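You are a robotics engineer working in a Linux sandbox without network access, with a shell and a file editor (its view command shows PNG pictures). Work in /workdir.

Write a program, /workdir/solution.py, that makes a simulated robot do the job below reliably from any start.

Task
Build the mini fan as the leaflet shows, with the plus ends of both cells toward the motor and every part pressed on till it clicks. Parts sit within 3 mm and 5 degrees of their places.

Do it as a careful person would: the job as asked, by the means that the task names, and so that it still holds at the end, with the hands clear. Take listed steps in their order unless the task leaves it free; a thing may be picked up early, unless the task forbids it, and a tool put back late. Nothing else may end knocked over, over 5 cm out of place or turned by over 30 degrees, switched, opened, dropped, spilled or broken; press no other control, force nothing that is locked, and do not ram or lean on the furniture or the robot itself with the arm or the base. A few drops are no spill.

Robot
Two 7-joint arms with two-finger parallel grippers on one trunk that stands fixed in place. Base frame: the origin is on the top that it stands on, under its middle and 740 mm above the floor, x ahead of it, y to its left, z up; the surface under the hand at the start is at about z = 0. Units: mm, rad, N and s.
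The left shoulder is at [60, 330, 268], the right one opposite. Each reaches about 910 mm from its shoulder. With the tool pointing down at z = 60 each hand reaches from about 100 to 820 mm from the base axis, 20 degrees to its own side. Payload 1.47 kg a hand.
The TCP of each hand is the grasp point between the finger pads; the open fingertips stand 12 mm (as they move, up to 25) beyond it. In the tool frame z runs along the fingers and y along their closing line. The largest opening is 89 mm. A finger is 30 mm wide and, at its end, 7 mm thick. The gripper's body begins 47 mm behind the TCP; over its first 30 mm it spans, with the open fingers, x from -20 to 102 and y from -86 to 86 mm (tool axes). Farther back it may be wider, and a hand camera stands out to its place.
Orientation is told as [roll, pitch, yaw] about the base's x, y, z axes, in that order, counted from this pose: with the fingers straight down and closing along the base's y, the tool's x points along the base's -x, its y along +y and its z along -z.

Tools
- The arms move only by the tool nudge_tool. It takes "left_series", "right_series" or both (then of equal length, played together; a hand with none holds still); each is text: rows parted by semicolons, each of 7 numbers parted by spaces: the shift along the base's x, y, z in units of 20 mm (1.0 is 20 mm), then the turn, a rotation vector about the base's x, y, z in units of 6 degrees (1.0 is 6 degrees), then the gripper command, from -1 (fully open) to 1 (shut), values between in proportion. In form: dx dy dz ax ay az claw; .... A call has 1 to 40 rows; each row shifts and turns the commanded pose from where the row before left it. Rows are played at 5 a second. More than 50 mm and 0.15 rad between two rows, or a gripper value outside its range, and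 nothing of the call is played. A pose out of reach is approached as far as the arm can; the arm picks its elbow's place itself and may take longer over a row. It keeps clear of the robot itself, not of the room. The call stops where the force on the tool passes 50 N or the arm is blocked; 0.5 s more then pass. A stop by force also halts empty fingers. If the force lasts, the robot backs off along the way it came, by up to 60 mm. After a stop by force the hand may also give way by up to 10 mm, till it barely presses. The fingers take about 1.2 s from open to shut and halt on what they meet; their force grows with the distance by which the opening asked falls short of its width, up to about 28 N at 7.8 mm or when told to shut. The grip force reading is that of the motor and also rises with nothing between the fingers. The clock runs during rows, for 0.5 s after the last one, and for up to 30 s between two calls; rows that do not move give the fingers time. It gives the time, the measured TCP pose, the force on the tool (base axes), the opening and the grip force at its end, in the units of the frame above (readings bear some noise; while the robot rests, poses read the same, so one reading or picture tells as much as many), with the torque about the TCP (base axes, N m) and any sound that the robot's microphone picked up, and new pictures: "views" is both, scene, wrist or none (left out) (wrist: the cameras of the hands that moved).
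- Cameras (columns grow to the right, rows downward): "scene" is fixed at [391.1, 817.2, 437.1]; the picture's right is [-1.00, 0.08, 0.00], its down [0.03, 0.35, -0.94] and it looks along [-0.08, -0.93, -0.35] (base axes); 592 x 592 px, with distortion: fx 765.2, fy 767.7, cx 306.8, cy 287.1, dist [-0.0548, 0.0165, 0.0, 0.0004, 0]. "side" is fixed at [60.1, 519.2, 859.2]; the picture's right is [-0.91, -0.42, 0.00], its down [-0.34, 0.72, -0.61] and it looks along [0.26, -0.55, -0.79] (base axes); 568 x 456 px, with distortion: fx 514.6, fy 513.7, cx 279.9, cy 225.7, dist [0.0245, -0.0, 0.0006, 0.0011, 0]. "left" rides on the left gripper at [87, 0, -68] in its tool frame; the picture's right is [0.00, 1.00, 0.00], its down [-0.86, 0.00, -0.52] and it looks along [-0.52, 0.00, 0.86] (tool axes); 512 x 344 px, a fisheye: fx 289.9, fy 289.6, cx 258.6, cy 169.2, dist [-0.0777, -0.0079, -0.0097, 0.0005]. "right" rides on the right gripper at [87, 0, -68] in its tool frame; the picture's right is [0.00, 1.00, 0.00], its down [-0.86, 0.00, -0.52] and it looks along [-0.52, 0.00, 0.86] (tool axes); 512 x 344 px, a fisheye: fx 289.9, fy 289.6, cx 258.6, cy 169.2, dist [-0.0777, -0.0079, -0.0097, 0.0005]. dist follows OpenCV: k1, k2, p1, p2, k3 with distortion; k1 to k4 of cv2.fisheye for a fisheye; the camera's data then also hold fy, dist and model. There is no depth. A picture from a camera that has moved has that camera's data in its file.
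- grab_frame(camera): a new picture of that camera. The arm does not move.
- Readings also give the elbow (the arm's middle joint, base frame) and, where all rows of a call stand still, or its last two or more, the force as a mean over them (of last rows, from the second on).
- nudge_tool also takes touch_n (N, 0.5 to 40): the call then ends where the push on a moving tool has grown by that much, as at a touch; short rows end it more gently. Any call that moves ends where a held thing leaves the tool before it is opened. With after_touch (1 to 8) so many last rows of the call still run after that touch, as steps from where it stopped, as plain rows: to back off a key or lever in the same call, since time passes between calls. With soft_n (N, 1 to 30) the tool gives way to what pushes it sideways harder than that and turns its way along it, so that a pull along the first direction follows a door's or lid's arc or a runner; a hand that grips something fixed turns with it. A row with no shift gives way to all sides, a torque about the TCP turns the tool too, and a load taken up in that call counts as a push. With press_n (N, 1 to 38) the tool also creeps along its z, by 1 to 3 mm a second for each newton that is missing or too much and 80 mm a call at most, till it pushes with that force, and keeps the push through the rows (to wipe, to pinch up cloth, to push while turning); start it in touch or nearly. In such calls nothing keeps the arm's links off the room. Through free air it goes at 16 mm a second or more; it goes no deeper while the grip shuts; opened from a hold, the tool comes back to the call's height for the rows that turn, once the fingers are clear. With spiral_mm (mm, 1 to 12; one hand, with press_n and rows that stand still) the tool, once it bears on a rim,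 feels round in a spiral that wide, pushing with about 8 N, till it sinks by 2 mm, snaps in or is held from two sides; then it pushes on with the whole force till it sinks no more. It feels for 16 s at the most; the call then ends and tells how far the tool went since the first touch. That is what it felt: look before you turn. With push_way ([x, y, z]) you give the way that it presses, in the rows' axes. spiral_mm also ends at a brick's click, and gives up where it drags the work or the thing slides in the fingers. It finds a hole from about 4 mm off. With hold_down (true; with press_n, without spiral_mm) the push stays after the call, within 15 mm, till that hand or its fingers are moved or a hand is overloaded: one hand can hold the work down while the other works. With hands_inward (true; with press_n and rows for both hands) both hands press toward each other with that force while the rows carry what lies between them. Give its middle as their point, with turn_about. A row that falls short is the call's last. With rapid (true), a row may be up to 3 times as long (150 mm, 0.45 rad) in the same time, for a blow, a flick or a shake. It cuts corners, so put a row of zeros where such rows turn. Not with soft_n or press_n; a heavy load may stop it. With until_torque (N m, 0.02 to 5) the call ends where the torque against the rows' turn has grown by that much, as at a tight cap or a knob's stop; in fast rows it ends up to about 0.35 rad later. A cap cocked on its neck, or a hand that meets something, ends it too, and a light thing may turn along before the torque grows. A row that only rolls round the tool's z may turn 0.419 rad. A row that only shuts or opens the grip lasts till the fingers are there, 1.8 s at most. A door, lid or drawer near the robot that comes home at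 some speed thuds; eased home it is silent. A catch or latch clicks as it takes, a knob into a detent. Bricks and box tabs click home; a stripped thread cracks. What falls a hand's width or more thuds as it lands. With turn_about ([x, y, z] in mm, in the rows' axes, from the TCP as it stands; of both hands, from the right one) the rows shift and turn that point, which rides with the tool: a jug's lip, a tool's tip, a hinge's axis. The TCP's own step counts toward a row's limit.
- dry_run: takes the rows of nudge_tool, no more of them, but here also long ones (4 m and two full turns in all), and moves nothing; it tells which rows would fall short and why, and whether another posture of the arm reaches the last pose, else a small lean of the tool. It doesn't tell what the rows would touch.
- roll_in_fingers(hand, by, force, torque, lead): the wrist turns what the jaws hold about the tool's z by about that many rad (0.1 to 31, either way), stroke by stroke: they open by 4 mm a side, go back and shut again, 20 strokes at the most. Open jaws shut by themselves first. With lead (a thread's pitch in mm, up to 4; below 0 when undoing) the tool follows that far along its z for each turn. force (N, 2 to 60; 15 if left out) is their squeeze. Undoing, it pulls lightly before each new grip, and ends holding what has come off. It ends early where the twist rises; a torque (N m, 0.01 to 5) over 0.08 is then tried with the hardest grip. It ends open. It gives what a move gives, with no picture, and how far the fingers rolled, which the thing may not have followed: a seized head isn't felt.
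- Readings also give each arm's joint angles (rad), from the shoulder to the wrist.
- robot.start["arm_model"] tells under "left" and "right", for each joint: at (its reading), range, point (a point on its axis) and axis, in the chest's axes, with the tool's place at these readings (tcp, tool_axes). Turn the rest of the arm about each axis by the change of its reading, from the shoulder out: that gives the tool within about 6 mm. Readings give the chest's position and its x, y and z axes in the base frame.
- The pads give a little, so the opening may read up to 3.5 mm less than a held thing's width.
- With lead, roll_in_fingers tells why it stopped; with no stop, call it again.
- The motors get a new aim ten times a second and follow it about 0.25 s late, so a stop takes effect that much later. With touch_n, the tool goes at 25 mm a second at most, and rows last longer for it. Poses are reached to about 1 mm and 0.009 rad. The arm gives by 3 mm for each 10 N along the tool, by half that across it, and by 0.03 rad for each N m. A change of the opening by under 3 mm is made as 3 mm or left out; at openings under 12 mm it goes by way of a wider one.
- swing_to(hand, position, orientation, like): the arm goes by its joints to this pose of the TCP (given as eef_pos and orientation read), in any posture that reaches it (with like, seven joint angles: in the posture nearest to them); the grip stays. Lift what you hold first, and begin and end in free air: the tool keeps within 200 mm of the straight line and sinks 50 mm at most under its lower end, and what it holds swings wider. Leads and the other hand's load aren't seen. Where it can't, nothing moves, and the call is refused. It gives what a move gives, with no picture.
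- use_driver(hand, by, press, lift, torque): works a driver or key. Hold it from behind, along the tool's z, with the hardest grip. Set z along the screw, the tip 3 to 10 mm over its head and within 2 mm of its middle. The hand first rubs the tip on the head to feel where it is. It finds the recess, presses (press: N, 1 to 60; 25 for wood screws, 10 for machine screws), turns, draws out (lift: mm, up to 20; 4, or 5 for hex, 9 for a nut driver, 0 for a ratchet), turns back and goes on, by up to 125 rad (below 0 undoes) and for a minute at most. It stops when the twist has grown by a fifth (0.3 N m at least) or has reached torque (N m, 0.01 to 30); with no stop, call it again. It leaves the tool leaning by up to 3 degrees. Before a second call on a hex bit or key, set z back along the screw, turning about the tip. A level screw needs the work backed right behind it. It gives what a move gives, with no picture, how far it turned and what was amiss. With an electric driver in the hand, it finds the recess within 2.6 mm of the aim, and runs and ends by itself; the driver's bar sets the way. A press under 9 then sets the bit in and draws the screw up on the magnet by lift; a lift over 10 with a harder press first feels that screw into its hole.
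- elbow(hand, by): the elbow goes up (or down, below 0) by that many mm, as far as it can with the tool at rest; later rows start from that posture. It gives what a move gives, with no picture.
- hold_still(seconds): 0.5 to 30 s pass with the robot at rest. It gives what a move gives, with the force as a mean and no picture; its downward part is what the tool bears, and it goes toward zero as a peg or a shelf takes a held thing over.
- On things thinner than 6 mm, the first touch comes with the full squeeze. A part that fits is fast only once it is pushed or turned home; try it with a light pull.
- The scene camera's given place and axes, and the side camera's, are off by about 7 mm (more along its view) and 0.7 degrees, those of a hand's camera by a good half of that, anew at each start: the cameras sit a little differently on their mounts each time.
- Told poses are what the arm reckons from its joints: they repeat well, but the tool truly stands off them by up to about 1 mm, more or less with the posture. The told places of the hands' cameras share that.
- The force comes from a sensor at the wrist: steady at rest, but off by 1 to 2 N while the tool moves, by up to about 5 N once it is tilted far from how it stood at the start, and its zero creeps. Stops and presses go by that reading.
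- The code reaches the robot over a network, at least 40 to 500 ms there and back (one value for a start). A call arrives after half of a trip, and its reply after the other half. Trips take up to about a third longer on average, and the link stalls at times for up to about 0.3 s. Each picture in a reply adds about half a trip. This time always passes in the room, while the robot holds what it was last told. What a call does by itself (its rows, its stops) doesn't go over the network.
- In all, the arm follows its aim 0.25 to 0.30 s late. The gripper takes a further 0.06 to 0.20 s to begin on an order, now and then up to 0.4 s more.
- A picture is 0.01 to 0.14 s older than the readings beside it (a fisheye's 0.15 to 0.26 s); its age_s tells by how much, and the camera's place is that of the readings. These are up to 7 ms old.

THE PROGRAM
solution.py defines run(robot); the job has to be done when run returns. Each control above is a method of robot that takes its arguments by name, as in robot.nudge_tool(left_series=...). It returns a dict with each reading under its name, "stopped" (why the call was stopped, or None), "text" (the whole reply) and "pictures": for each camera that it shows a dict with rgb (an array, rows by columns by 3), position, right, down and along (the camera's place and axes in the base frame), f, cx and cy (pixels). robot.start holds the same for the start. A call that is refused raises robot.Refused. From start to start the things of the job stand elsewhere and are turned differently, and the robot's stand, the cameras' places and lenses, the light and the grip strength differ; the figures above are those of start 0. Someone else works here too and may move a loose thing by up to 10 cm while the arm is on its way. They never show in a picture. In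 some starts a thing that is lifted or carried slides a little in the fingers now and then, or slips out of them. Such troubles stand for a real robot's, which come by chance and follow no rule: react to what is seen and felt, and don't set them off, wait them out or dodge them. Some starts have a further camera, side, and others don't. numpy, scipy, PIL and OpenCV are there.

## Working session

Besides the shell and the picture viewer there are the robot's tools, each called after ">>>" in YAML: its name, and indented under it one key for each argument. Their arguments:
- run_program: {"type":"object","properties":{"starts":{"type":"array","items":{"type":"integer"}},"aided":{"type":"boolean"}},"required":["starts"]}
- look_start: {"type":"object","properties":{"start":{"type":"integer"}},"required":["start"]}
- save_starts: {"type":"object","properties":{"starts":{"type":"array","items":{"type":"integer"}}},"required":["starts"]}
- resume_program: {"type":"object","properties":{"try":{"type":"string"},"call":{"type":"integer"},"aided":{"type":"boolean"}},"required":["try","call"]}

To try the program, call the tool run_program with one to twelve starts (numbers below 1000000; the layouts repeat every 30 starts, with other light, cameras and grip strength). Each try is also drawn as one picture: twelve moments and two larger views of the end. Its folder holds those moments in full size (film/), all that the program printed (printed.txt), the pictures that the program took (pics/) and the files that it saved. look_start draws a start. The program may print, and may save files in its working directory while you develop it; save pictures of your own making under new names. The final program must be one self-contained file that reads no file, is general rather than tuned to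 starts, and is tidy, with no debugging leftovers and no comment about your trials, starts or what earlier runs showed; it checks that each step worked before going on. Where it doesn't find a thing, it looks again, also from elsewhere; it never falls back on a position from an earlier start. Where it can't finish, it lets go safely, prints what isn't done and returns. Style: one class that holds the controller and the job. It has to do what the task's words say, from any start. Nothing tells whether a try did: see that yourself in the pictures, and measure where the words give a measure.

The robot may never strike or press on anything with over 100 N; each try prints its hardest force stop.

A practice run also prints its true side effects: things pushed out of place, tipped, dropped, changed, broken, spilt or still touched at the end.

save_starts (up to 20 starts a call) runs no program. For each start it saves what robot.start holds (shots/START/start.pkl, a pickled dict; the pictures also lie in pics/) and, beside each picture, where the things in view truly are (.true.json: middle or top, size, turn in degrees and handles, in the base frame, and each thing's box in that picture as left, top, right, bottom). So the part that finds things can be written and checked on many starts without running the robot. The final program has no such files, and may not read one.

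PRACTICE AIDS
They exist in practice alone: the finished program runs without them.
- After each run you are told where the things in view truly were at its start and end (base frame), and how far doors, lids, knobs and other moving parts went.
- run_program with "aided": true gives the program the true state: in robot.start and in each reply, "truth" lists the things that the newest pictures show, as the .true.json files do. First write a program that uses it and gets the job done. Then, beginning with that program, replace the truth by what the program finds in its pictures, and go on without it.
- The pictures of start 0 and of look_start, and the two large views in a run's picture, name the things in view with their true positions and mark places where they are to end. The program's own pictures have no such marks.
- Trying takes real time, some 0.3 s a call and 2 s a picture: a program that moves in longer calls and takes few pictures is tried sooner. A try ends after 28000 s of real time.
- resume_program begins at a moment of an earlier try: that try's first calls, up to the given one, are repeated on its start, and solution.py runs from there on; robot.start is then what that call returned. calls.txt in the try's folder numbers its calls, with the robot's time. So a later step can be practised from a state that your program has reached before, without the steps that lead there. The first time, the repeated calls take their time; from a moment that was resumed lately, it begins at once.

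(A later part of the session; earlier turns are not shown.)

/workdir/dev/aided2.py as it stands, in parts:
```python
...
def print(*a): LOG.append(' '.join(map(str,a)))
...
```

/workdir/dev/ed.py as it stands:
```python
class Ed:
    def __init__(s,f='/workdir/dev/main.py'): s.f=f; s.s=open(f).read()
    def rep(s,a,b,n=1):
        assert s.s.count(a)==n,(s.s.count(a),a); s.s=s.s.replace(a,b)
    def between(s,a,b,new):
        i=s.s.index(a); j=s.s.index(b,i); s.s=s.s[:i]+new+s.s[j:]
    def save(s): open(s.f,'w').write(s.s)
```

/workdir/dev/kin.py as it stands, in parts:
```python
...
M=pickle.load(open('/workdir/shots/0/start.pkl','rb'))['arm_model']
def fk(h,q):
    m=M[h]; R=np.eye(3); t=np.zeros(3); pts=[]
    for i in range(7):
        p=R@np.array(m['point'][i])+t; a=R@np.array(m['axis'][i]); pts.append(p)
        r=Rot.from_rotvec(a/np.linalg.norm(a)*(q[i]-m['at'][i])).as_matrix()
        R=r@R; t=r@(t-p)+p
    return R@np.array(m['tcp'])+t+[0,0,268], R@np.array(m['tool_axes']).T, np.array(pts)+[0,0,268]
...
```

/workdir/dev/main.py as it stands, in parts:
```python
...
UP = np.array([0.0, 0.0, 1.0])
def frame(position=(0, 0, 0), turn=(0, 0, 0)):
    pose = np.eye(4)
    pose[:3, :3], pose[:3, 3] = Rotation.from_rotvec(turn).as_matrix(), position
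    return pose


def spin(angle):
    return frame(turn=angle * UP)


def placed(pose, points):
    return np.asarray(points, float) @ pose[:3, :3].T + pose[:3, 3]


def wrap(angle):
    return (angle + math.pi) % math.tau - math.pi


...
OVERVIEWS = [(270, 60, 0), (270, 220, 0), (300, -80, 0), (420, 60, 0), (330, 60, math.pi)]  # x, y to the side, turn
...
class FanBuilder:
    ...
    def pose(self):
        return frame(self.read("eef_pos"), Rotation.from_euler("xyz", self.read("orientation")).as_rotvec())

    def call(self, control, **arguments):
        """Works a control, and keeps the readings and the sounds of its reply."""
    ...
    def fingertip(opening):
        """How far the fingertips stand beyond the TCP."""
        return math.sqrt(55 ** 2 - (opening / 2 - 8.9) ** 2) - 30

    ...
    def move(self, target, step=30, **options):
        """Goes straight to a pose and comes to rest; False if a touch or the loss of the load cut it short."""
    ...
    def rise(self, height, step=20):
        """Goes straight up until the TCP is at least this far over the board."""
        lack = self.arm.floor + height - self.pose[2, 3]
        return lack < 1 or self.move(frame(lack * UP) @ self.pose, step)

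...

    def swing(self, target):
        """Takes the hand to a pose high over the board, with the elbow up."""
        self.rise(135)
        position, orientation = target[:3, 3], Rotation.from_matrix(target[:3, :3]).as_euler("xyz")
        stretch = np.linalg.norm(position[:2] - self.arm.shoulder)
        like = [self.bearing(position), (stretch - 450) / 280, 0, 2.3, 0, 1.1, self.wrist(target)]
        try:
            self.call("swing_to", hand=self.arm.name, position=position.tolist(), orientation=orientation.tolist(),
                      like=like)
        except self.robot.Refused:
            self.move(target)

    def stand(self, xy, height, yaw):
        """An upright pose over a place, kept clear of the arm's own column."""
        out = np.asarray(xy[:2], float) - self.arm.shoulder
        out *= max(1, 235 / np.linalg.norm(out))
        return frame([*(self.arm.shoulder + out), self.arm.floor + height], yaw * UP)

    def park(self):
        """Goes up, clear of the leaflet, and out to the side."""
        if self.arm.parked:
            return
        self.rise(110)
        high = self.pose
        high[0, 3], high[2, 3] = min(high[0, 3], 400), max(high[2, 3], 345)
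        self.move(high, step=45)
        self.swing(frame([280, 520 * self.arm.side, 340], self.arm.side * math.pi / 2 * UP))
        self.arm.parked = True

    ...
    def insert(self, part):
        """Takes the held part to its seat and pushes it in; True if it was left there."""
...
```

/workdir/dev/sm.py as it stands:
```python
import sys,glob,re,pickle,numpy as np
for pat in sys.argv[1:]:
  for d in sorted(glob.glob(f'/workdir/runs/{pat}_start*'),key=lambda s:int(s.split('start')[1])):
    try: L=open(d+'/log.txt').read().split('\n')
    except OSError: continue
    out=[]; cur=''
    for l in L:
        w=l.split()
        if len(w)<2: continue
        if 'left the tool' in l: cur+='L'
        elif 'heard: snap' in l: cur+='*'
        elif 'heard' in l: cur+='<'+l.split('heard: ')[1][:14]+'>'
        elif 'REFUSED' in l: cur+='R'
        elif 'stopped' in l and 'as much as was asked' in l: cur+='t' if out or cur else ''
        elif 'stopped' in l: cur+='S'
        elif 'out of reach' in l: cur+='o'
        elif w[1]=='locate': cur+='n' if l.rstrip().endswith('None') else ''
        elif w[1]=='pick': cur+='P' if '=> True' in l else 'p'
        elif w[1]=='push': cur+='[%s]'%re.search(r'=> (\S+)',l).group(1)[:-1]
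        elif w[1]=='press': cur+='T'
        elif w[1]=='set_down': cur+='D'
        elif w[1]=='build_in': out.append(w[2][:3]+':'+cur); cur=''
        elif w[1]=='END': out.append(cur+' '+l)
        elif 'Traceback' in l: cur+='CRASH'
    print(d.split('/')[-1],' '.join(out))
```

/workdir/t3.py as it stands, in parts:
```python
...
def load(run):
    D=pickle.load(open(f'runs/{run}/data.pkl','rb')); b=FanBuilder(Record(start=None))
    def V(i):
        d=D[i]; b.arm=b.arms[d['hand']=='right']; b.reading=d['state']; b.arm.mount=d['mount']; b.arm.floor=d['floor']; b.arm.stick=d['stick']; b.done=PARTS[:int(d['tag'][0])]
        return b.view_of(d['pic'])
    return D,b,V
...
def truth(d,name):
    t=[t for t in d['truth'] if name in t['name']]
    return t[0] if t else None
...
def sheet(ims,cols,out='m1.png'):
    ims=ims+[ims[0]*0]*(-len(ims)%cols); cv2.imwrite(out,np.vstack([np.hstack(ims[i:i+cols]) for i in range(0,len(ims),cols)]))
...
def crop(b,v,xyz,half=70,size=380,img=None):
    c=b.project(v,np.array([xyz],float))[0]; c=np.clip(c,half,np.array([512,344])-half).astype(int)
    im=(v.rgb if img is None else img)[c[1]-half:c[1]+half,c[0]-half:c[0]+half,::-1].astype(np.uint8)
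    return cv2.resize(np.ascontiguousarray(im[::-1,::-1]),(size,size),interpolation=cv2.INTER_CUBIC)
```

View /workdir/runs/025_start3/film.png

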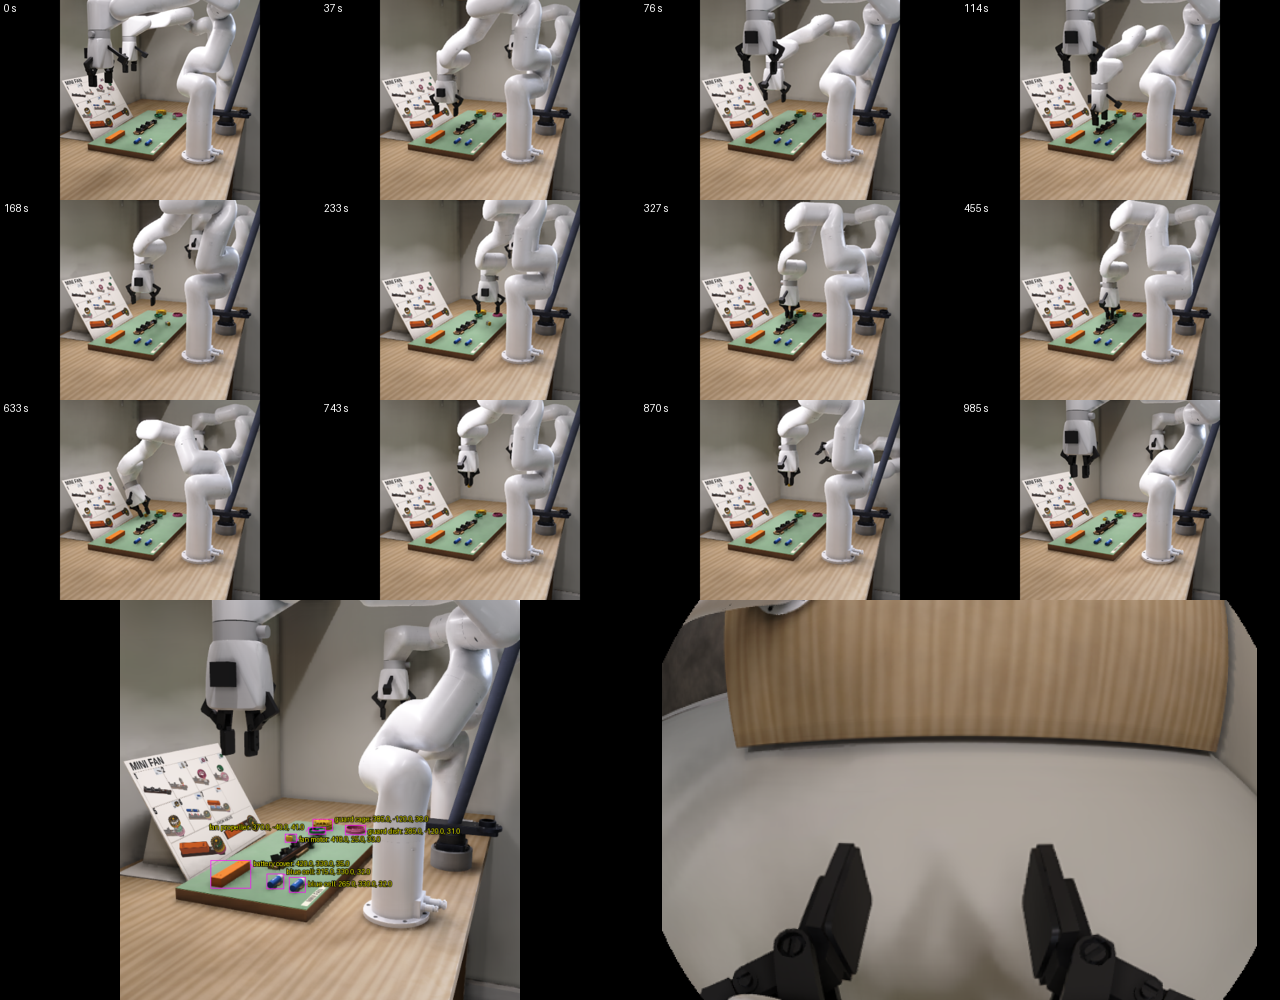

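```bash
cd /workdir; cat > /tmp/k.py <<'E'
import sys; sys.path.insert(0,'dev')
from kin import *
from main import frame,spin,UP
import math
np.set_printoptions(suppress=True,linewidth=200)
def ikp(h,pose,like,w=0.02,w3=0):
    Rt=pose[:3,:3]@np.diag([-1.,1,-1]); rg=np.array(M[h]['range']); p=pose[:3,3]
    def f(q):
        x,R,_=fk(h,q); return np.r_[(x-p)/20,Rot.from_matrix(R@Rt.T).as_rotvec()*20,w*(q-like),w3*q[2]]
    r=least_squares(f,np.clip(like,rg[:,0]+.01,rg[:,1]-.01),bounds=(rg[:,0],rg[:,1]))
    return r.x,np.linalg.norm(r.fun[:6])*20
if __name__=='__main__':
  rng=np.random.default_rng(0)
  for h,s in (('left',1),('right',-1)):
    meeting = frame([390, 0, 215], [s * -math.pi / 2, 0, 0]) @ spin(math.pi * (s > 0))
    print(h,meeting.round(2).tolist())
    for back in (0,60):
      S=set()
      for i in range(40):
        q,e=ikp(h,meeting@frame(back*UP),rng.uniform([-1,-1,0,1.5,-3,-1.5,-3],[1,1,0,3,3,3,3]),0.001,1)
        if e<1 and tuple(q.round(1)) not in S:
            S.add(tuple(q.round(1))); P=fk(h,q)[2]; print(back,q.round(2),'elbow',P[3].round(),'wrist',P[5].round(),P[6].round())
E
python /tmp/k.py; grep -h -B1 -A3 "swing" runs/024_start18/log.txt | grep swing | grep -E "2[01][0-9]\.[0-9]\]$" | head -20
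```

```text
left [[-1.0, -0.0, 0.0, 390.0], [0.0, -0.0, 1.0, 0.0], [-0.0, 1.0, 0.0, 215.0], [0.0, 0.0, 0.0, 1.0]]
0 [ 0.27  0.11 -0.    2.56  1.82  1.45 -1.12] elbow [141. 307. 554.] wrist [357. 247. 283.] [390. 150. 215.]
0 [ 0.24  0.66  0.    2.32 -1.33 -1.53  1.72] elbow [276. 278. 466.] wrist [401. 247. 140.] [390. 150. 215.]
60 [ 0.08  0.08  0.    2.6   1.64  1.54 -1.11] elbow [136. 324. 556.] wrist [356. 307. 283.] [390. 210. 215.]
60 [ 0.07  0.65  0.    2.36 -1.5  -1.56  1.7 ] elbow [279. 315. 469.] wrist [400. 307. 140.] [390. 210. 215.]
right [[1.0, 0.0, 0.0, 390.0], [0.0, 0.0, -1.0, 0.0], [0.0, 1.0, 0.0, 215.0], [0.0, 0.0, 0.0, 1.0]]
0 [ 0.24  0.66  0.    2.32 -1.33 -1.53 -1.42] elbow [ 276. -277.  466.] wrist [ 401. -247.  140.] [ 390. -150.  215.]
0 [0.27 0.11 0.   2.56 1.82 1.45 2.03] elbow [ 141. -307.  554.] wrist [ 357. -247.  283.] [ 390. -150.  215.]
60 [ 0.08  0.08 -0.    2.6   1.64  1.54  2.03] elbow [ 136. -324.  556.] wrist [ 356. -307.  283.] [ 390. -210.  215.]
60 [ 0.07  0.65  0.    2.36 -1.5  -1.56 -1.44] elbow [ 279. -315.  469.] wrist [ 400. -307.  140.] [ 390. -210.  215.]
275.0    swing right [-0.237, -0.942, 0.597, 2.751, 0.494, 1.278, -1.583] -> [1.742, -1.319, -1.518, 2.826, 1.093, 0.267, -2.55] [329.9, -32.6, 214.5]
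279.5    swing left [-0.656, -0.641, -0.04, 2.283, -0.024, 1.497, -2.257] -> [1.583, -1.447, -1.613, 2.92, 0.552, 0.239, -0.579] [329.3, 58.5, 215.2]
366.0    swing right [0.047, -0.932, 0.585, 2.749, 0.485, 1.276, -1.169] -> [1.742, -1.328, -1.522, 2.827, 1.054, 0.264, -2.522] [330.2, -33.0, 214.8]
370.3    swing left [-0.658, -0.637, -0.038, 2.281, -0.021, 1.499, -2.258] -> [1.587, -1.459, -1.614, 2.922, 0.546, 0.225, -0.572] [330.1, 57.7, 215.4]
598.8    swing right [0.653, -0.326, -0.098, 2.466, -0.031, 0.995, -0.979] -> [1.726, -1.347, -1.532, 2.836, 1.028, 0.258, -2.51] [329.7, -35.5, 214.6]
602.7    swing left [-0.651, -0.637, -0.042, 2.279, -0.026, 1.501, -2.255] -> [1.583, -1.449, -1.614, 2.92, 0.557, 0.239, -0.581] [329.3, 58.5, 214.8]
680.6    swing right [0.902, -0.436, -0.042, 2.56, -0.028, 1.016, -0.675] -> [1.707, -1.496, -1.592, 2.896, 0.644, 0.124, -2.22] [329.4, -35.6, 215.3]
684.3    swing left [-0.653, -0.639, -0.04, 2.281, -0.024, 1.497, -2.251] -> [1.585, -1.449, -1.611, 2.918, 0.562, 0.239, -0.586] [329.4, 58.2, 216.0]
807.4    swing right [0.567, -0.401, -0.223, 2.522, -0.105, 1.014, -1.15] -> [1.801, -1.339, -1.508, 2.801, 1.157, 0.225, -2.599] [329.7, -21.3, 215.5]
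811.0    swing left [-0.656, -0.639, -0.04, 2.283, -0.021, 1.496, -2.258] -> [1.578, -1.452, -1.611, 2.925, 0.56, 0.232, -0.583] [329.1, 59.1, 215.5]
889.5    swing right [0.033, -0.806, 0.548, 2.709, 0.419, 1.196, -1.293] -> [1.799, -1.326, -1.508, 2.8, 1.162, 0.239, -2.602] [330.2, -22.2, 215.1]
893.8    swing left [-0.656, -0.641, -0.04, 2.281, -0.024, 1.499, -2.253] -> [1.587, -1.447, -1.609, 2.918, 0.583, 0.237, -0.597] [329.2, 57.9, 214.9]
1200.0    swing right [-0.653, -0.639, -0.04, 2.281, -0.026, 1.497, -2.253] -> [1.536, -1.679, -1.913, 2.93, -0.51, 0.222, -2.978] [328.9, -58.5, 216.3]
1284.2    swing right [-0.653, -0.642, -0.04, 2.285, -0.026, 1.496, -2.253] -> [1.534, -1.691, -1.92, 2.922, -0.525, 0.236, -2.976] [329.2, -58.4, 215.8]
1364.6    swing left [0.351, -0.33, -0.089, 2.468, -0.03, 1.0, -1.286] -> [1.724, -1.707, -1.831, 2.766, -0.457, 0.211, -2.969] [373.2, 40.2, 216.2]
1369.0    swing right [-0.653, -0.642, -0.04, 2.285, -0.024, 1.497, -2.253] -> [1.531, -1.684, -1.911, 2.923, -0.499, 0.239, -2.99] [329.4, -59.5, 216.0]
```

```bash
cd /workdir; python dev/sm.py 017 018 019 020 021 025; grep -h "swing_to stopped" runs/*/log.txt | cut -c1-150 | sort | uniq -c | head; grep -h REFUSED runs/*/log.txt | cut -d' ' -f2- | cut -c1-220 | sort | uniq -c
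```

```text
017_start0 mot:P*[-0.8] dis:P[-4.6]*L[-3.0]T pro:P*[-0.0] cag:P*[-0.0] fir:P*[-1.0] sec:P*[-0.3] cov:P*[0.4]  464.5 END done 7
017_start8 mot:P*[-0.4] dis:P*[-0.2] pro:P*[-0.0] cag:PLP*[-0.1] fir:P[4.7]*[0.6]T P[7.0][6.8][6.7][3.0][8.5]T[8.5]T[8.8]TppPL[16.0]ppp 779.2 END done 5
018_start0 mot:P*[-1.0] dis:P*[-0.0] PtDPtDPtDPtDPtDPtDPtDPtDPtDPtDPtDPtDPtDPtDPtDPtD 770.5 END done 2
018_start8 mot:P*[-0.8] dis:P*[0.0] PtDPtDPtDpPtDPtDPtDPtDPLDPtDPtDPtDPtDPtDPtDPtD 805.0 END done 2
019_start0 mot:P*[-0.4] dis:nP*[-0.4] pro:P*[-0.1] cag:P*[-0.1] tp 350.8 END done 4
019_start8 mot:P*[-0.3] dis:pPLP*[-1.1] pro:P*[-0.1] cag:P*[-0.2]  400.1 END done 4
020_start1 mot:P*[-0.1] dis:P*[-0.1] pro:P*[0.0] cag:P*[0.0] fir:P*[-0.4] sec:P*[-1.6] cov:PLP*[0.3]  501.9 END done 7
020_start2 mot:P*[-0.0] dis:P*[0.1] pro:P*[-0.0] cag:P*[-0.1] fir:P*[-0.4] sec:P*[0.0] cov:P*[0.1]  462.3 END done 7
020_start3 mot:P*[-0.1] dis:P*[-1.3] pro:P*[-0.7] cag:PLP*[-0.5] fir:P*[-0.6] sec:P*[0.3] cov:P*[0.3]  517.5 END done 7
020_start4 mot:P*[-0.1] dis:P*[-0.2] pro:P*[0.2] cag:P*[-0.2] fir:PLP[4.5]*[-0.8]T sec:PLP*[-0.8] cov:P*[-0.0]  566.2 END done 7
020_start5 mot:P*[-0.0] dis:P*[0.0] pro:P*[0.1] cag:nP*[0.2] fir:P*[-0.7] sec:P[4.1]*[-0.4]T cov:P*[0.0]  479.2 END done 7
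020_start6 mot:P*[-0.1] dis:P*[-0.3] pro:P*[0.0] cag:P*[0.1] fir:P*[-0.4] sec:P*[0.7] cov:P*[-0.5]  557.1 END done 7
020_start7 mot:P*[1.3] dis:P*[-0.1] pro:P*[-0.0] cag:P*[-0.0] fir:P[3.9]*[-0.4]T PL 567.9 END done 5
020_start8 mot:P*[-0.4] dis:P*[-0.4] pro:PLP*[-0.1] cag:P*[0.4] fir:PLP[5.0]*[-0.5]T sec:P[3.9]*[-0.3]T cov:P[16.1][16.1]*[0.2]  636.0 END done 7
020_start9 mot:P*[-0.5] dis:P*[-0.7] pro:P*[0.1] cag:P*[0.1] fir:P*[0.9] sec:P[3.3]*[-0.0]T cov:P*[0.1]  574.6 END done 7
020_start10 mot:P*[-0.1] dis:P*[-0.2] pro:P*[0.0] cag:P*[0.1] fir:P*[0.3] sec:P*[0.5] cov:P*[0.1]  512.0 END done 7
020_start15 mot:P*[0.1] dis:P*[-0.9] pro:P*[-0.0] cag:P*[-0.5] fir:P*[-0.3] sec:P[4.3]*[0.5]T cov:P[15.5]*[0.3]  637.0 END done 7
020_start25 mot:P*[-0.4] dis:P*[-0.7] pro:P*[-0.1] cag:P*[-0.0] fir:P*[-0.2] sec:P*[-0.5] cov:P*[-0.1]  570.3 END done 7
021_start0 P 140.7 END done 0
021_start3 P 158.9 END done 0
021_start4 P 151.2 END done 0
021_start9 P 187.6 END done 0
025_start3 PtpnntpPSStDpptpPSStDntpnpPSStDPSS<thud>LtpppPSStDPSStD 984.7 END done 0
025_start4 mot:PPRtDP*[-0.1] fir:PPLP*[0.3]  410.1 END done 5
025_start15 mot:PPtDP*[0.6] fir:PP*[0.2]  440.9 END done 5
025_start19 mot:PpPtDP*[-0.2] fir:PP*[-0.9]  394.1 END done 5
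025_start20 mot:PPtDP*[-1.0] fir:PP*[0.5]  399.1 END done 5
025_start22 mot:PPtDP*[1.9] fir:PPLP*[-1.4]  393.3 END done 5
025_start23 mot:PPtDP*[0.8] fir:PP[4.2]*[-0.5]T  393.7 END done 5
025_start25 mot:PPtDP*[-0.8] fir:PP*[-1.2]  440.6 END done 5
025_start26 mot:PooP*[1.4] fir:PP*[-0.9]  310.8 END done 5
025_start27 mot:PPtDP[5.8]*[0.2] fir:PP[4.3]*[-0.4]T  406.0 END done 5
025_start28 mot:PPtDP*[-0.0] fir:PP[4.4]*[-0.4]T  398.9 END done 5
025_start29 mot:PnnPtDP*[-0.0] fir:PP*[-0.1]  391.2 END done 5
      1 290.9    !! swing_to stopped (right hand): the force on the tool passed its limit at 50 N (the readings are from after the stop); the commanded pose i
      1 461.9    !! swing_to stopped (right hand): the force on the tool passed its limit at 50 N (the readings are from after the stop); the commanded pose i
      1 646.0    !! swing_to stopped (right hand): the force on the tool passed its limit at 50 N (the readings are from after the stop); the commanded pose i
      1 726.2    !! swing_to stopped (right hand): the arm was blocked; the commanded pose is now the measured one
      1 743.4    !! swing_to stopped (left hand): the held thing left the tool; the commanded pose is now the measured one
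      1 855.0    !! swing_to stopped (right hand): the force on the tool passed its limit at 50 N (the readings are from after the stop); the commanded pose i
      1 934.1    !! swing_to stopped (right hand): the arm was blocked; the commanded pose is now the measured one
      2 REFUSED swing_to it found no way there; nothing moved
```

```bash
cd /workdir; cat > /tmp/e.py <<'E'
import sys; sys.path.insert(0,'dev')
from ed import Ed
e=Ed()
e.between('    def swing(self, target):','    def stand(self','''    def posture(self, pose):
        """The joint angles, roughly, that put the hand at a pose with the elbow straight up."""
        wrist, sideways = placed(pose, 250 * UP), 1 - pose[2, 2]
        bearing, elbow = self.bearing(wrist), 2.3 + 0.3 * sideways
        shoulder = (np.linalg.norm(wrist[:2] - self.arm.shoulder) - 450) / 280 + 0.6 * sideways
        forearm = Rotation.from_euler("ZY", [-self.arm.side * bearing, min(shoulder + elbow - math.pi, -0.3)])
        roll, bend, twist = (forearm.inv() * Rotation.from_matrix(pose[:3, :3])).as_euler("ZYZ")
        return [bearing, shoulder, 0, elbow, -self.arm.side * roll, bend, wrap(self.arm.side * twist - math.pi)]

    def swing(self, target):
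        """Takes the hand to a pose high over the board by the joints; the elbow stays up, clear of the walls."""
        self.rise(135)
        orientation = Rotation.from_matrix(target[:3, :3]).as_euler("xyz")
        try:
            reply = self.call("swing_to", hand=self.arm.name, position=target[:3, 3].tolist(),
                              orientation=orientation.tolist(), like=self.posture(target))
        except self.robot.Refused:
            self.move(target)
        else:
            if reply["stopped"] and not self.held:
                raise RuntimeError(f"the {self.arm.name} arm is blocked")

''')
e.rep("frame([280, 520 * self.arm.side, 340]","frame([290, 480 * self.arm.side, 345]")
e.save()
E
python /tmp/e.py; cat > /tmp/k2.py <<'E'
import sys; sys.path.insert(0,'dev'); sys.path.insert(0,'/tmp')
from k import *
from main import *
b=FanBuilder(Record(start=None))
def show(n,pose):
    like=np.array(b.posture(pose)); q,e=ikp(b.arm.name,pose,like,0.01); P=fk(b.arm.name,q)[2]
    print(b.arm.name,n,like.round(2),q.round(2),round(e,1),'elbow',P[3].round(),'wrist',P[5].round())
for b.arm in b.arms:
    s=b.arm.side
    show('park',frame([290,480*s,345],s*math.pi/2*UP))
    for x,y,w in OVERVIEWS: show('ov',frame([x,y*s,300],w*UP))
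    show('stand',b.stand([250,200*s],120,s*math.pi/2)); show('stand',b.stand([430,-130*s],120,s*math.pi/2)); show('stand',b.stand([500,-240*s],120,s*math.pi/2))
for taker in b.arms:
  giver=b.arms[taker is b.arms[0]]
  meeting = frame([390, 0, 215], [taker.side * -math.pi / 2, 0, 0]) @ spin(math.pi * (taker.side > 0))
  b.arm=taker; show('take',meeting@frame(60*UP))
  for part in MOTOR,DISH,COVER:
    for lie in part.falls:
      hp=frame([0,0,-(lie.tips+b.fingertip(lie.width))])
      second = frame([lie.second, 0, part.tips - 3 + b.fingertip(part.width)])
      rel=hp@lie.upright@second
      b.arm=giver; g=meeting@np.linalg.inv(rel); show('give '+part.name+str(g[:3,2].round(1)),g)
E
python /tmp/k2.py
```

```text
left park [-0.58 -0.63  0.    2.3  -0.    1.47 -2.15] [-0.58 -0.69  0.    2.3   0.    1.53 -2.15] 0.0 elbow [-63. 250. 527.] wrist [226. 439. 592.]
left ov [ 0.91 -0.39  0.    2.3  -0.    1.23 -2.23] [ 0.91 -0.47  0.    2.28 -0.    1.33 -2.23] 0.0 elbow [  8. 397. 553.] wrist [223. 120. 547.]
left ov [ 0.48 -0.76  0.    2.3  -0.    1.6  -2.66] [ 0.48 -0.86  0.    2.51  0.    1.48 -2.66] 0.0 elbow [-105.  417.  500.] wrist [203. 255. 547.]
left ov [ 1.04  0.09  0.    2.3  -0.    0.75 -2.1 ] [ 1.04 -0.01  0.    1.85 -0.    1.31 -2.1 ] 0.0 elbow [ 84. 288. 562.] wrist [262. -14. 547.]
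left ov [ 0.64  0.    0.    2.3  -0.    0.84 -2.5 ] [ 0.64 -0.1   0.    1.94 -0.    1.3  -2.5 ] 0.0 elbow [ 79. 316. 565.] wrist [359. 106. 547.]
left ov [ 0.79 -0.24  0.    2.3  -0.    1.09  0.79] [ 0.79 -0.33  0.    2.17 -0.    1.3   0.79] 0.0 elbow [ 28. 362. 562.] wrist [276. 114. 547.]
left stand [ 0.6  -0.77  0.    2.3   0.    1.61 -0.97] [ 0.6  -0.79  0.    2.93  0.    1.   -0.97] 0.0 elbow [-81. 427. 512.] wrist [191. 240. 392.]
left stand [ 0.89  0.5   0.    2.3  -0.    0.34 -0.68] [ 0.89  0.48 -0.    1.64 -0.    1.02 -0.68] 0.0 elbow [174. 189. 504.] wrist [382. -71. 392.]
left stand [ 0.91  0.96  0.    2.3  -0.    0.3  -0.66] [ 0.91  1.2  -0.01  0.4   0.01  1.53 -0.66] 6.0 elbow [239.  99. 324.] wrist [ 449. -174.  390.]
right park [-0.58 -0.63  0.    2.3  -0.    1.47 -2.15] [-0.58 -0.69 -0.    2.3   0.    1.53 -2.15] 0.0 elbow [ -63. -250.  527.] wrist [ 226. -438.  592.]
right ov [ 0.91 -0.39  0.    2.3  -0.    1.23 -2.23] [ 0.91 -0.47 -0.    2.28  0.    1.33 -2.23] 0.0 elbow [   8. -397.  553.] wrist [ 223. -120.  547.]
right ov [ 0.48 -0.76  0.    2.3  -0.    1.6  -2.66] [ 0.48 -0.86 -0.    2.51  0.    1.48 -2.66] 0.0 elbow [-106. -417.  500.] wrist [ 203. -255.  547.]
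right ov [ 1.04  0.09  0.    2.3   0.    0.75 -2.1 ] [ 1.04 -0.01 -0.    1.85  0.    1.31 -2.1 ] 0.0 elbow [  84. -288.  562.] wrist [262.  14. 547.]
right ov [ 0.64  0.    0.    2.3  -0.    0.84 -2.5 ] [ 0.64 -0.1  -0.    1.94  0.    1.3  -2.5 ] 0.0 elbow [  79. -316.  565.] wrist [ 359. -106.  547.]
right ov [ 0.79 -0.24  0.    2.3   0.    1.09  0.79] [ 0.79 -0.33  0.    2.17  0.    1.3   0.79] 0.0 elbow [  28. -362.  562.] wrist [ 276. -114.  547.]
right stand [ 0.6  -0.77  0.    2.3   0.    1.61 -0.97] [ 0.6  -0.79  0.    2.93  0.    1.   -0.97] 0.0 elbow [ -81. -427.  512.] wrist [ 191. -240.  392.]
right stand [ 0.89  0.5   0.    2.3   0.    0.34 -0.68] [ 0.89  0.48 -0.    1.64  0.    1.02 -0.68] 0.0 elbow [ 174. -189.  504.] wrist [382.  71. 392.]
right stand [ 0.91  0.96  0.    2.3   0.    0.3  -0.66] [ 0.91  1.2  -0.    0.4   0.    1.53 -0.66] 5.8 elbow [239. -99. 324.] wrist [449. 174. 390.]
left take [ 0.06  0.17  0.    2.6  -1.63  1.55 -1.2 ] [ 1.64  1.66 -1.37  2.73 -2.91  2.67  0.01] 0.0 elbow [ 91.  36. 231.] wrist [314. 307. 214.]
right give motor[-0. -0.  1.] [ 0.72 -0.05  0.    2.3  -0.    0.89  2.29] [ 0.72 -0.11 -0.    2.14  0.    1.11  2.29] 0.0 elbow [  75. -317.  565.] wrist [333. -93. 481.]
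right give dish[ 0. -1. -0.] [ 0.14  0.18  0.    2.6  -1.7   1.52 -2.79] [ 1.72  1.59 -1.4   2.72 -3.05  2.57 -1.67] 0.0 elbow [ 66. -33. 253.] wrist [ 314. -280.  222.]
right give cover[ 0. -1. -0.] [ 0.14  0.03  0.    2.6  -1.69  1.5  -1.06] [ 1.85  1.64 -1.33  2.86 -2.89  2.58 -0.  ] 0.0 elbow [ 27. -36. 235.] wrist [ 272. -287.  215.]
right give cover[-0. -0.  1.] [ 0.82 -0.09  0.    2.3  -0.    0.93 -2.32] [ 0.82 -0.15 -0.    2.19  0.    1.1  -2.32] 0.0 elbow [  65. -324.  566.] wrist [296. -75. 480.]
right take [ 0.06  0.17  0.    2.6  -1.63  1.55  1.94] [ 1.63  1.61 -1.39  2.73 -3.04  2.68  3.05] 0.0 elbow [ 94. -35. 249.] wrist [ 314. -307.  222.]
left give motor[0. 0. 1.] [ 0.72 -0.05  0.    2.3  -0.    0.89  2.29] [ 0.72 -0.11  0.    2.14 -0.    1.11  2.29] 0.0 elbow [ 75. 317. 565.] wrist [333.  93. 481.]
left give dish[ 0.  1. -0.] [ 0.14  0.18  0.    2.6  -1.7   1.52 -2.79] [ 1.72  1.59 -1.4   2.72 -3.05  2.57 -1.67] 0.0 elbow [ 67.  33. 253.] wrist [314. 280. 222.]
left give cover[ 0.  1. -0.] [ 0.11  0.33  0.    2.6  -1.67  1.54  1.87] [ 1.58  1.61 -1.41  2.58 -3.05  2.58  3.05] 2.4 elbow [111.  37. 247.] wrist [356. 287. 219.]
left give cover[0. 0. 1.] [ 0.7   0.13  0.    2.3  -0.    0.72  0.7 ] [ 0.7   0.05 -0.    1.97 -0.    1.12  0.7 ] 0.0 elbow [111. 287. 558.] wrist [374.  67. 480.]
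```

```bash
cd /workdir; sed -i 's/elbow, -self.arm.side \* roll, bend/elbow, self.arm.side * roll, bend/' dev/main.py; python /tmp/k2.py | grep -E "take|give"
```

```text
left take [ 0.06  0.17  0.    2.6   1.63  1.55 -1.2 ] [ 0.07  0.08  0.01  2.6   1.64  1.54 -1.11] 0.0 elbow [136. 324. 556.] wrist [356. 307. 283.]
right give motor[-0. -0.  1.] [ 0.72 -0.05  0.    2.3   0.    0.89  2.29] [ 0.72 -0.11 -0.    2.14  0.    1.11  2.29] 0.0 elbow [  75. -317.  565.] wrist [333. -93. 481.]
right give dish[ 0. -1. -0.] [ 0.14  0.18  0.    2.6   1.7   1.52 -2.79] [ 0.16  0.09  0.01  2.59  1.72  1.49 -2.68] 0.0 elbow [ 137. -317.  555.] wrist [ 356. -280.  283.]
right give cover[ 0. -1. -0.] [ 0.14  0.03  0.    2.6   1.69  1.5  -1.06] [ 0.15 -0.02  0.01  2.73  1.72  1.5  -1.14] 0.0 elbow [ 105. -322.  562.] wrist [ 316. -287.  284.]
right give cover[-0. -0.  1.] [ 0.82 -0.09  0.    2.3   0.    0.93 -2.32] [ 0.82 -0.15 -0.    2.19  0.    1.1  -2.32] 0.0 elbow [  65. -324.  566.] wrist [296. -75. 480.]
right take [0.06 0.17 0.   2.6  1.63 1.55 1.94] [0.07 0.08 0.01 2.6  1.64 1.54 2.03] 0.0 elbow [ 136. -324.  556.] wrist [ 356. -307.  283.]
left give motor[0. 0. 1.] [ 0.72 -0.05  0.    2.3   0.    0.89  2.29] [ 0.72 -0.11  0.    2.14 -0.    1.11  2.29] 0.0 elbow [ 75. 317. 565.] wrist [333.  93. 481.]
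left give dish[ 0.  1. -0.] [ 0.14  0.18  0.    2.6   1.7   1.52 -2.79] [ 0.16  0.09  0.01  2.59  1.72  1.49 -2.68] 0.0 elbow [137. 317. 555.] wrist [356. 280. 283.]
left give cover[ 0.  1. -0.] [0.11 0.33 0.   2.6  1.67 1.54 1.87] [0.12 0.19 0.01 2.45 1.68 1.51 2.07] 0.0 elbow [166. 317. 546.] wrist [396. 287. 282.]
left give cover[0. 0. 1.] [0.7  0.13 0.   2.3  0.   0.72 0.7 ] [ 0.7   0.05 -0.    1.97 -0.    1.12  0.7 ] 0.0 elbow [111. 287. 558.] wrist [374.  67. 480.]
```

```bash
cd /workdir; python t5.py 025_start3 025_start4 025_start15 025_start19 025_start20 025_start22 025_start23 025_start25 025_start26 025_start27 025_start28 025_start29 2>&1 | grep -E "moto|blob" | cut -c1-200
```

```text
_start3 15 moto 0 0.64/0 0.46/9  -> 0 c0.2 o20 w15  
_start3 22 moto 90 0.34/41 0.60/31  -> 1 c31.7 o20 w18  P(259.0,76.8,25.3|-31.2,-0.9,-33.8)
_start3 27 moto 90 0.33/40 0.50/0  -> None None 
_start3 32 moto 90 0.32/41 0.47/0  -> None None 
_start4 15 moto 0 0.69/0 0.50/3  -> 0 c0.2 o20 w15  
_start4 20 moto 90 0.37/14 0.74/12  -> 1 c12.3 o20 w18  P(234.9,-82.1,24.9|-9.9,6.8,100.6)
_start4 25 moto 0 0.62/0 0.47/13  -> 0 c0.2 o20 w15  
start15 15 moto 0 0.64/0 0.49/9  -> 0 c0.2 o20 w15  
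start15 20 moto 90 0.42/0 0.82/11  -> 1 c6.4 o20 w18  P(224.9,25.4,26.2|11.4,1.4,-67.9)
start15 25 moto 0 0.65/0 0.35/9  -> 0 c1.0 o20 w15  
start19 15 moto 0 0.64/0 0.48/8  -> 0 c0.2 o20 w15  
start19 20 moto 90 0.39/7 0.64/0  -> 1 c1.5 o20 w18  P(277.3,-35.2,25.0|-0.0,0.0,116.4)
start19 24 moto 90 0.39/8 0.79/8  -> 1 c8.6 o20 w18  P(279.4,-37.5,23.6|-4.9,6.4,117.8)
start19 29 moto 0 0.64/0 0.45/13  -> 0 c0.2 o20 w15  
start20 15 moto 0 0.64/0 0.47/8  -> 0 c0.2 o20 w15  
start20 20 moto 90 0.48/12 0.89/15  -> 1 c10.0 o20 w18  P(261.3,-41.2,26.7|15.3,1.1,-37.5)
start20 25 moto 0 0.66/0 0.35/7  -> 0 c1.0 o20 w15  
start22 15 moto 0 0.64/0 0.45/9  -> 0 c0.2 o20 w15  
start22 20 moto 90 0.67/14 0.80/0  -> 1 c0.4 o20 w18  P(280.2,-8.1,24.7|-0.0,0.0,-70.5)
start22 25 moto 0 0.65/0 0.36/7  -> 0 c1.0 o20 w15  
start23 15 moto 0 0.64/0 0.47/10  -> 0 c0.2 o20 w15  
start23 20 moto 90 0.49/0 0.69/0  -> 1 c0.2 o20 w18  P(288.1,-34.1,24.6|-0.0,0.0,-85.3)
start23 25 moto 0 0.64/0 0.34/10  -> 0 c1.0 o20 w15  
start25 15 moto 0 0.65/0 0.46/9  -> 0 c0.2 o20 w15  
start25 20 moto 90 0.52/11 0.89/14  -> 1 c8.8 o20 w18  P(267.8,-125.9,26.6|14.3,1.0,-50.4)
start25 25 moto 0 0.64/0 0.36/9  -> 0 c1.0 o20 w15  
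start26 15 moto 0 0.65/0 0.38/0  -> 0 c0.2 o20 w15  
start26 20 moto 0 0.62/0 0.46/10  -> 0 c0.2 o20 w15  
start27 15 moto 0 0.63/0 0.48/6  -> 0 c0.2 o20 w15  
start27 20 moto 90 0.53/19 0.75/0  -> 1 c0.6 o20 w18  P(263.0,-34.8,24.7|-0.0,0.0,-41.3)
start27 25 moto 0 0.64/0 0.36/11  -> 0 c1.0 o20 w15  
start28 15 moto 0 0.64/0 0.46/9  -> 0 c0.2 o20 w15  
start28 20 moto 90 0.39/0 0.86/13  -> 1 c7.9 o20 w18  P(270.6,17.6,26.8|13.3,2.1,-60.9)
start28 25 moto 0 0.68/0 0.36/8  -> 0 c1.0 o20 w15  
start29 15 moto 0 0.64/0 0.48/9  -> 0 c0.2 o20 w15  
start29 20 moto 90 0.20/0 0.43/0  -> None None 
start29 22 moto 90 0.42/13 0.53/0  -> 1 c0.4 o20 w18  P(297.0,21.9,24.7|0.0,0.0,-68.5)
start29 26 moto 90 0.52/24 0.71/32  -> 1 c23.2 o20 w18  P(290.0,20.1,27.6|-32.2,1.7,-71.0)
```

```bash
cd /workdir; cat > /tmp/m.py <<'E'
import sys; sys.path.insert(0,'.')
from t5 import *
ims=[]
for run,idx in (('025_start3',22),('025_start4',20),('025_start15',20),('025_start20',20),('025_start22',20),('025_start29',20),('025_start27',20),('025_start23',20)):
    D,b,V=load(run)
    t=truth(D[idx],'motor'); print(run,t)
    for i in (idx-1,idx):
        v=V(i); ims.append(crop(b,v,t['centre'],half=36 if i<idx else 46,size=300))
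sheet(ims,4)
E
python /tmp/m.py
```

```text
025_start3 {'name': 'fan motor', 'centre': [280.0, 69.0, 35.0], 'size': [20.0, 15.0, 34.0], 'yaw': -122.0, 'tilt': 90, 'foot_top_z': [24.0, 46.0]}
025_start4 {'name': 'fan motor', 'centre': [228.0, -61.0, 33.0], 'size': [20.0, 15.0, 34.0], 'yaw': -170.0, 'tilt': 90, 'foot_top_z': [25.0, 40.0]}
025_start15 {'name': 'fan motor', 'centre': [231.0, 5.0, 35.0], 'size': [20.0, 15.0, 34.0], 'yaw': 21.0, 'tilt': 90, 'foot_top_z': [24.0, 46.0]}
025_start20 {'name': 'fan motor', 'centre': [276.0, -57.0, 35.0], 'size': [20.0, 15.0, 34.0], 'yaw': 51.0, 'tilt': 90, 'foot_top_z': [24.0, 46.0]}
025_start22 {'name': 'fan motor', 'centre': [286.0, -28.0, 35.0], 'size': [20.0, 15.0, 34.0], 'yaw': -162.0, 'tilt': 90, 'foot_top_z': [24.0, 46.0]}
025_start29 {'name': 'fan motor', 'centre': [302.0, 1.0, 35.0], 'size': [20.0, 15.0, 34.0], 'yaw': -160.0, 'tilt': 90, 'foot_top_z': [22.0, 47.0]}
025_start27 {'name': 'fan motor', 'centre': [278.0, -49.0, 35.0], 'size': [20.0, 15.0, 34.0], 'yaw': -135.0, 'tilt': 90, 'foot_top_z': [24.0, 46.0]}
025_start23 {'name': 'fan motor', 'centre': [289.0, -55.0, 35.0], 'size': [20.0, 15.0, 34.0], 'yaw': -177.0, 'tilt': 90, 'foot_top_z': [24.0, 46.0]}
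```

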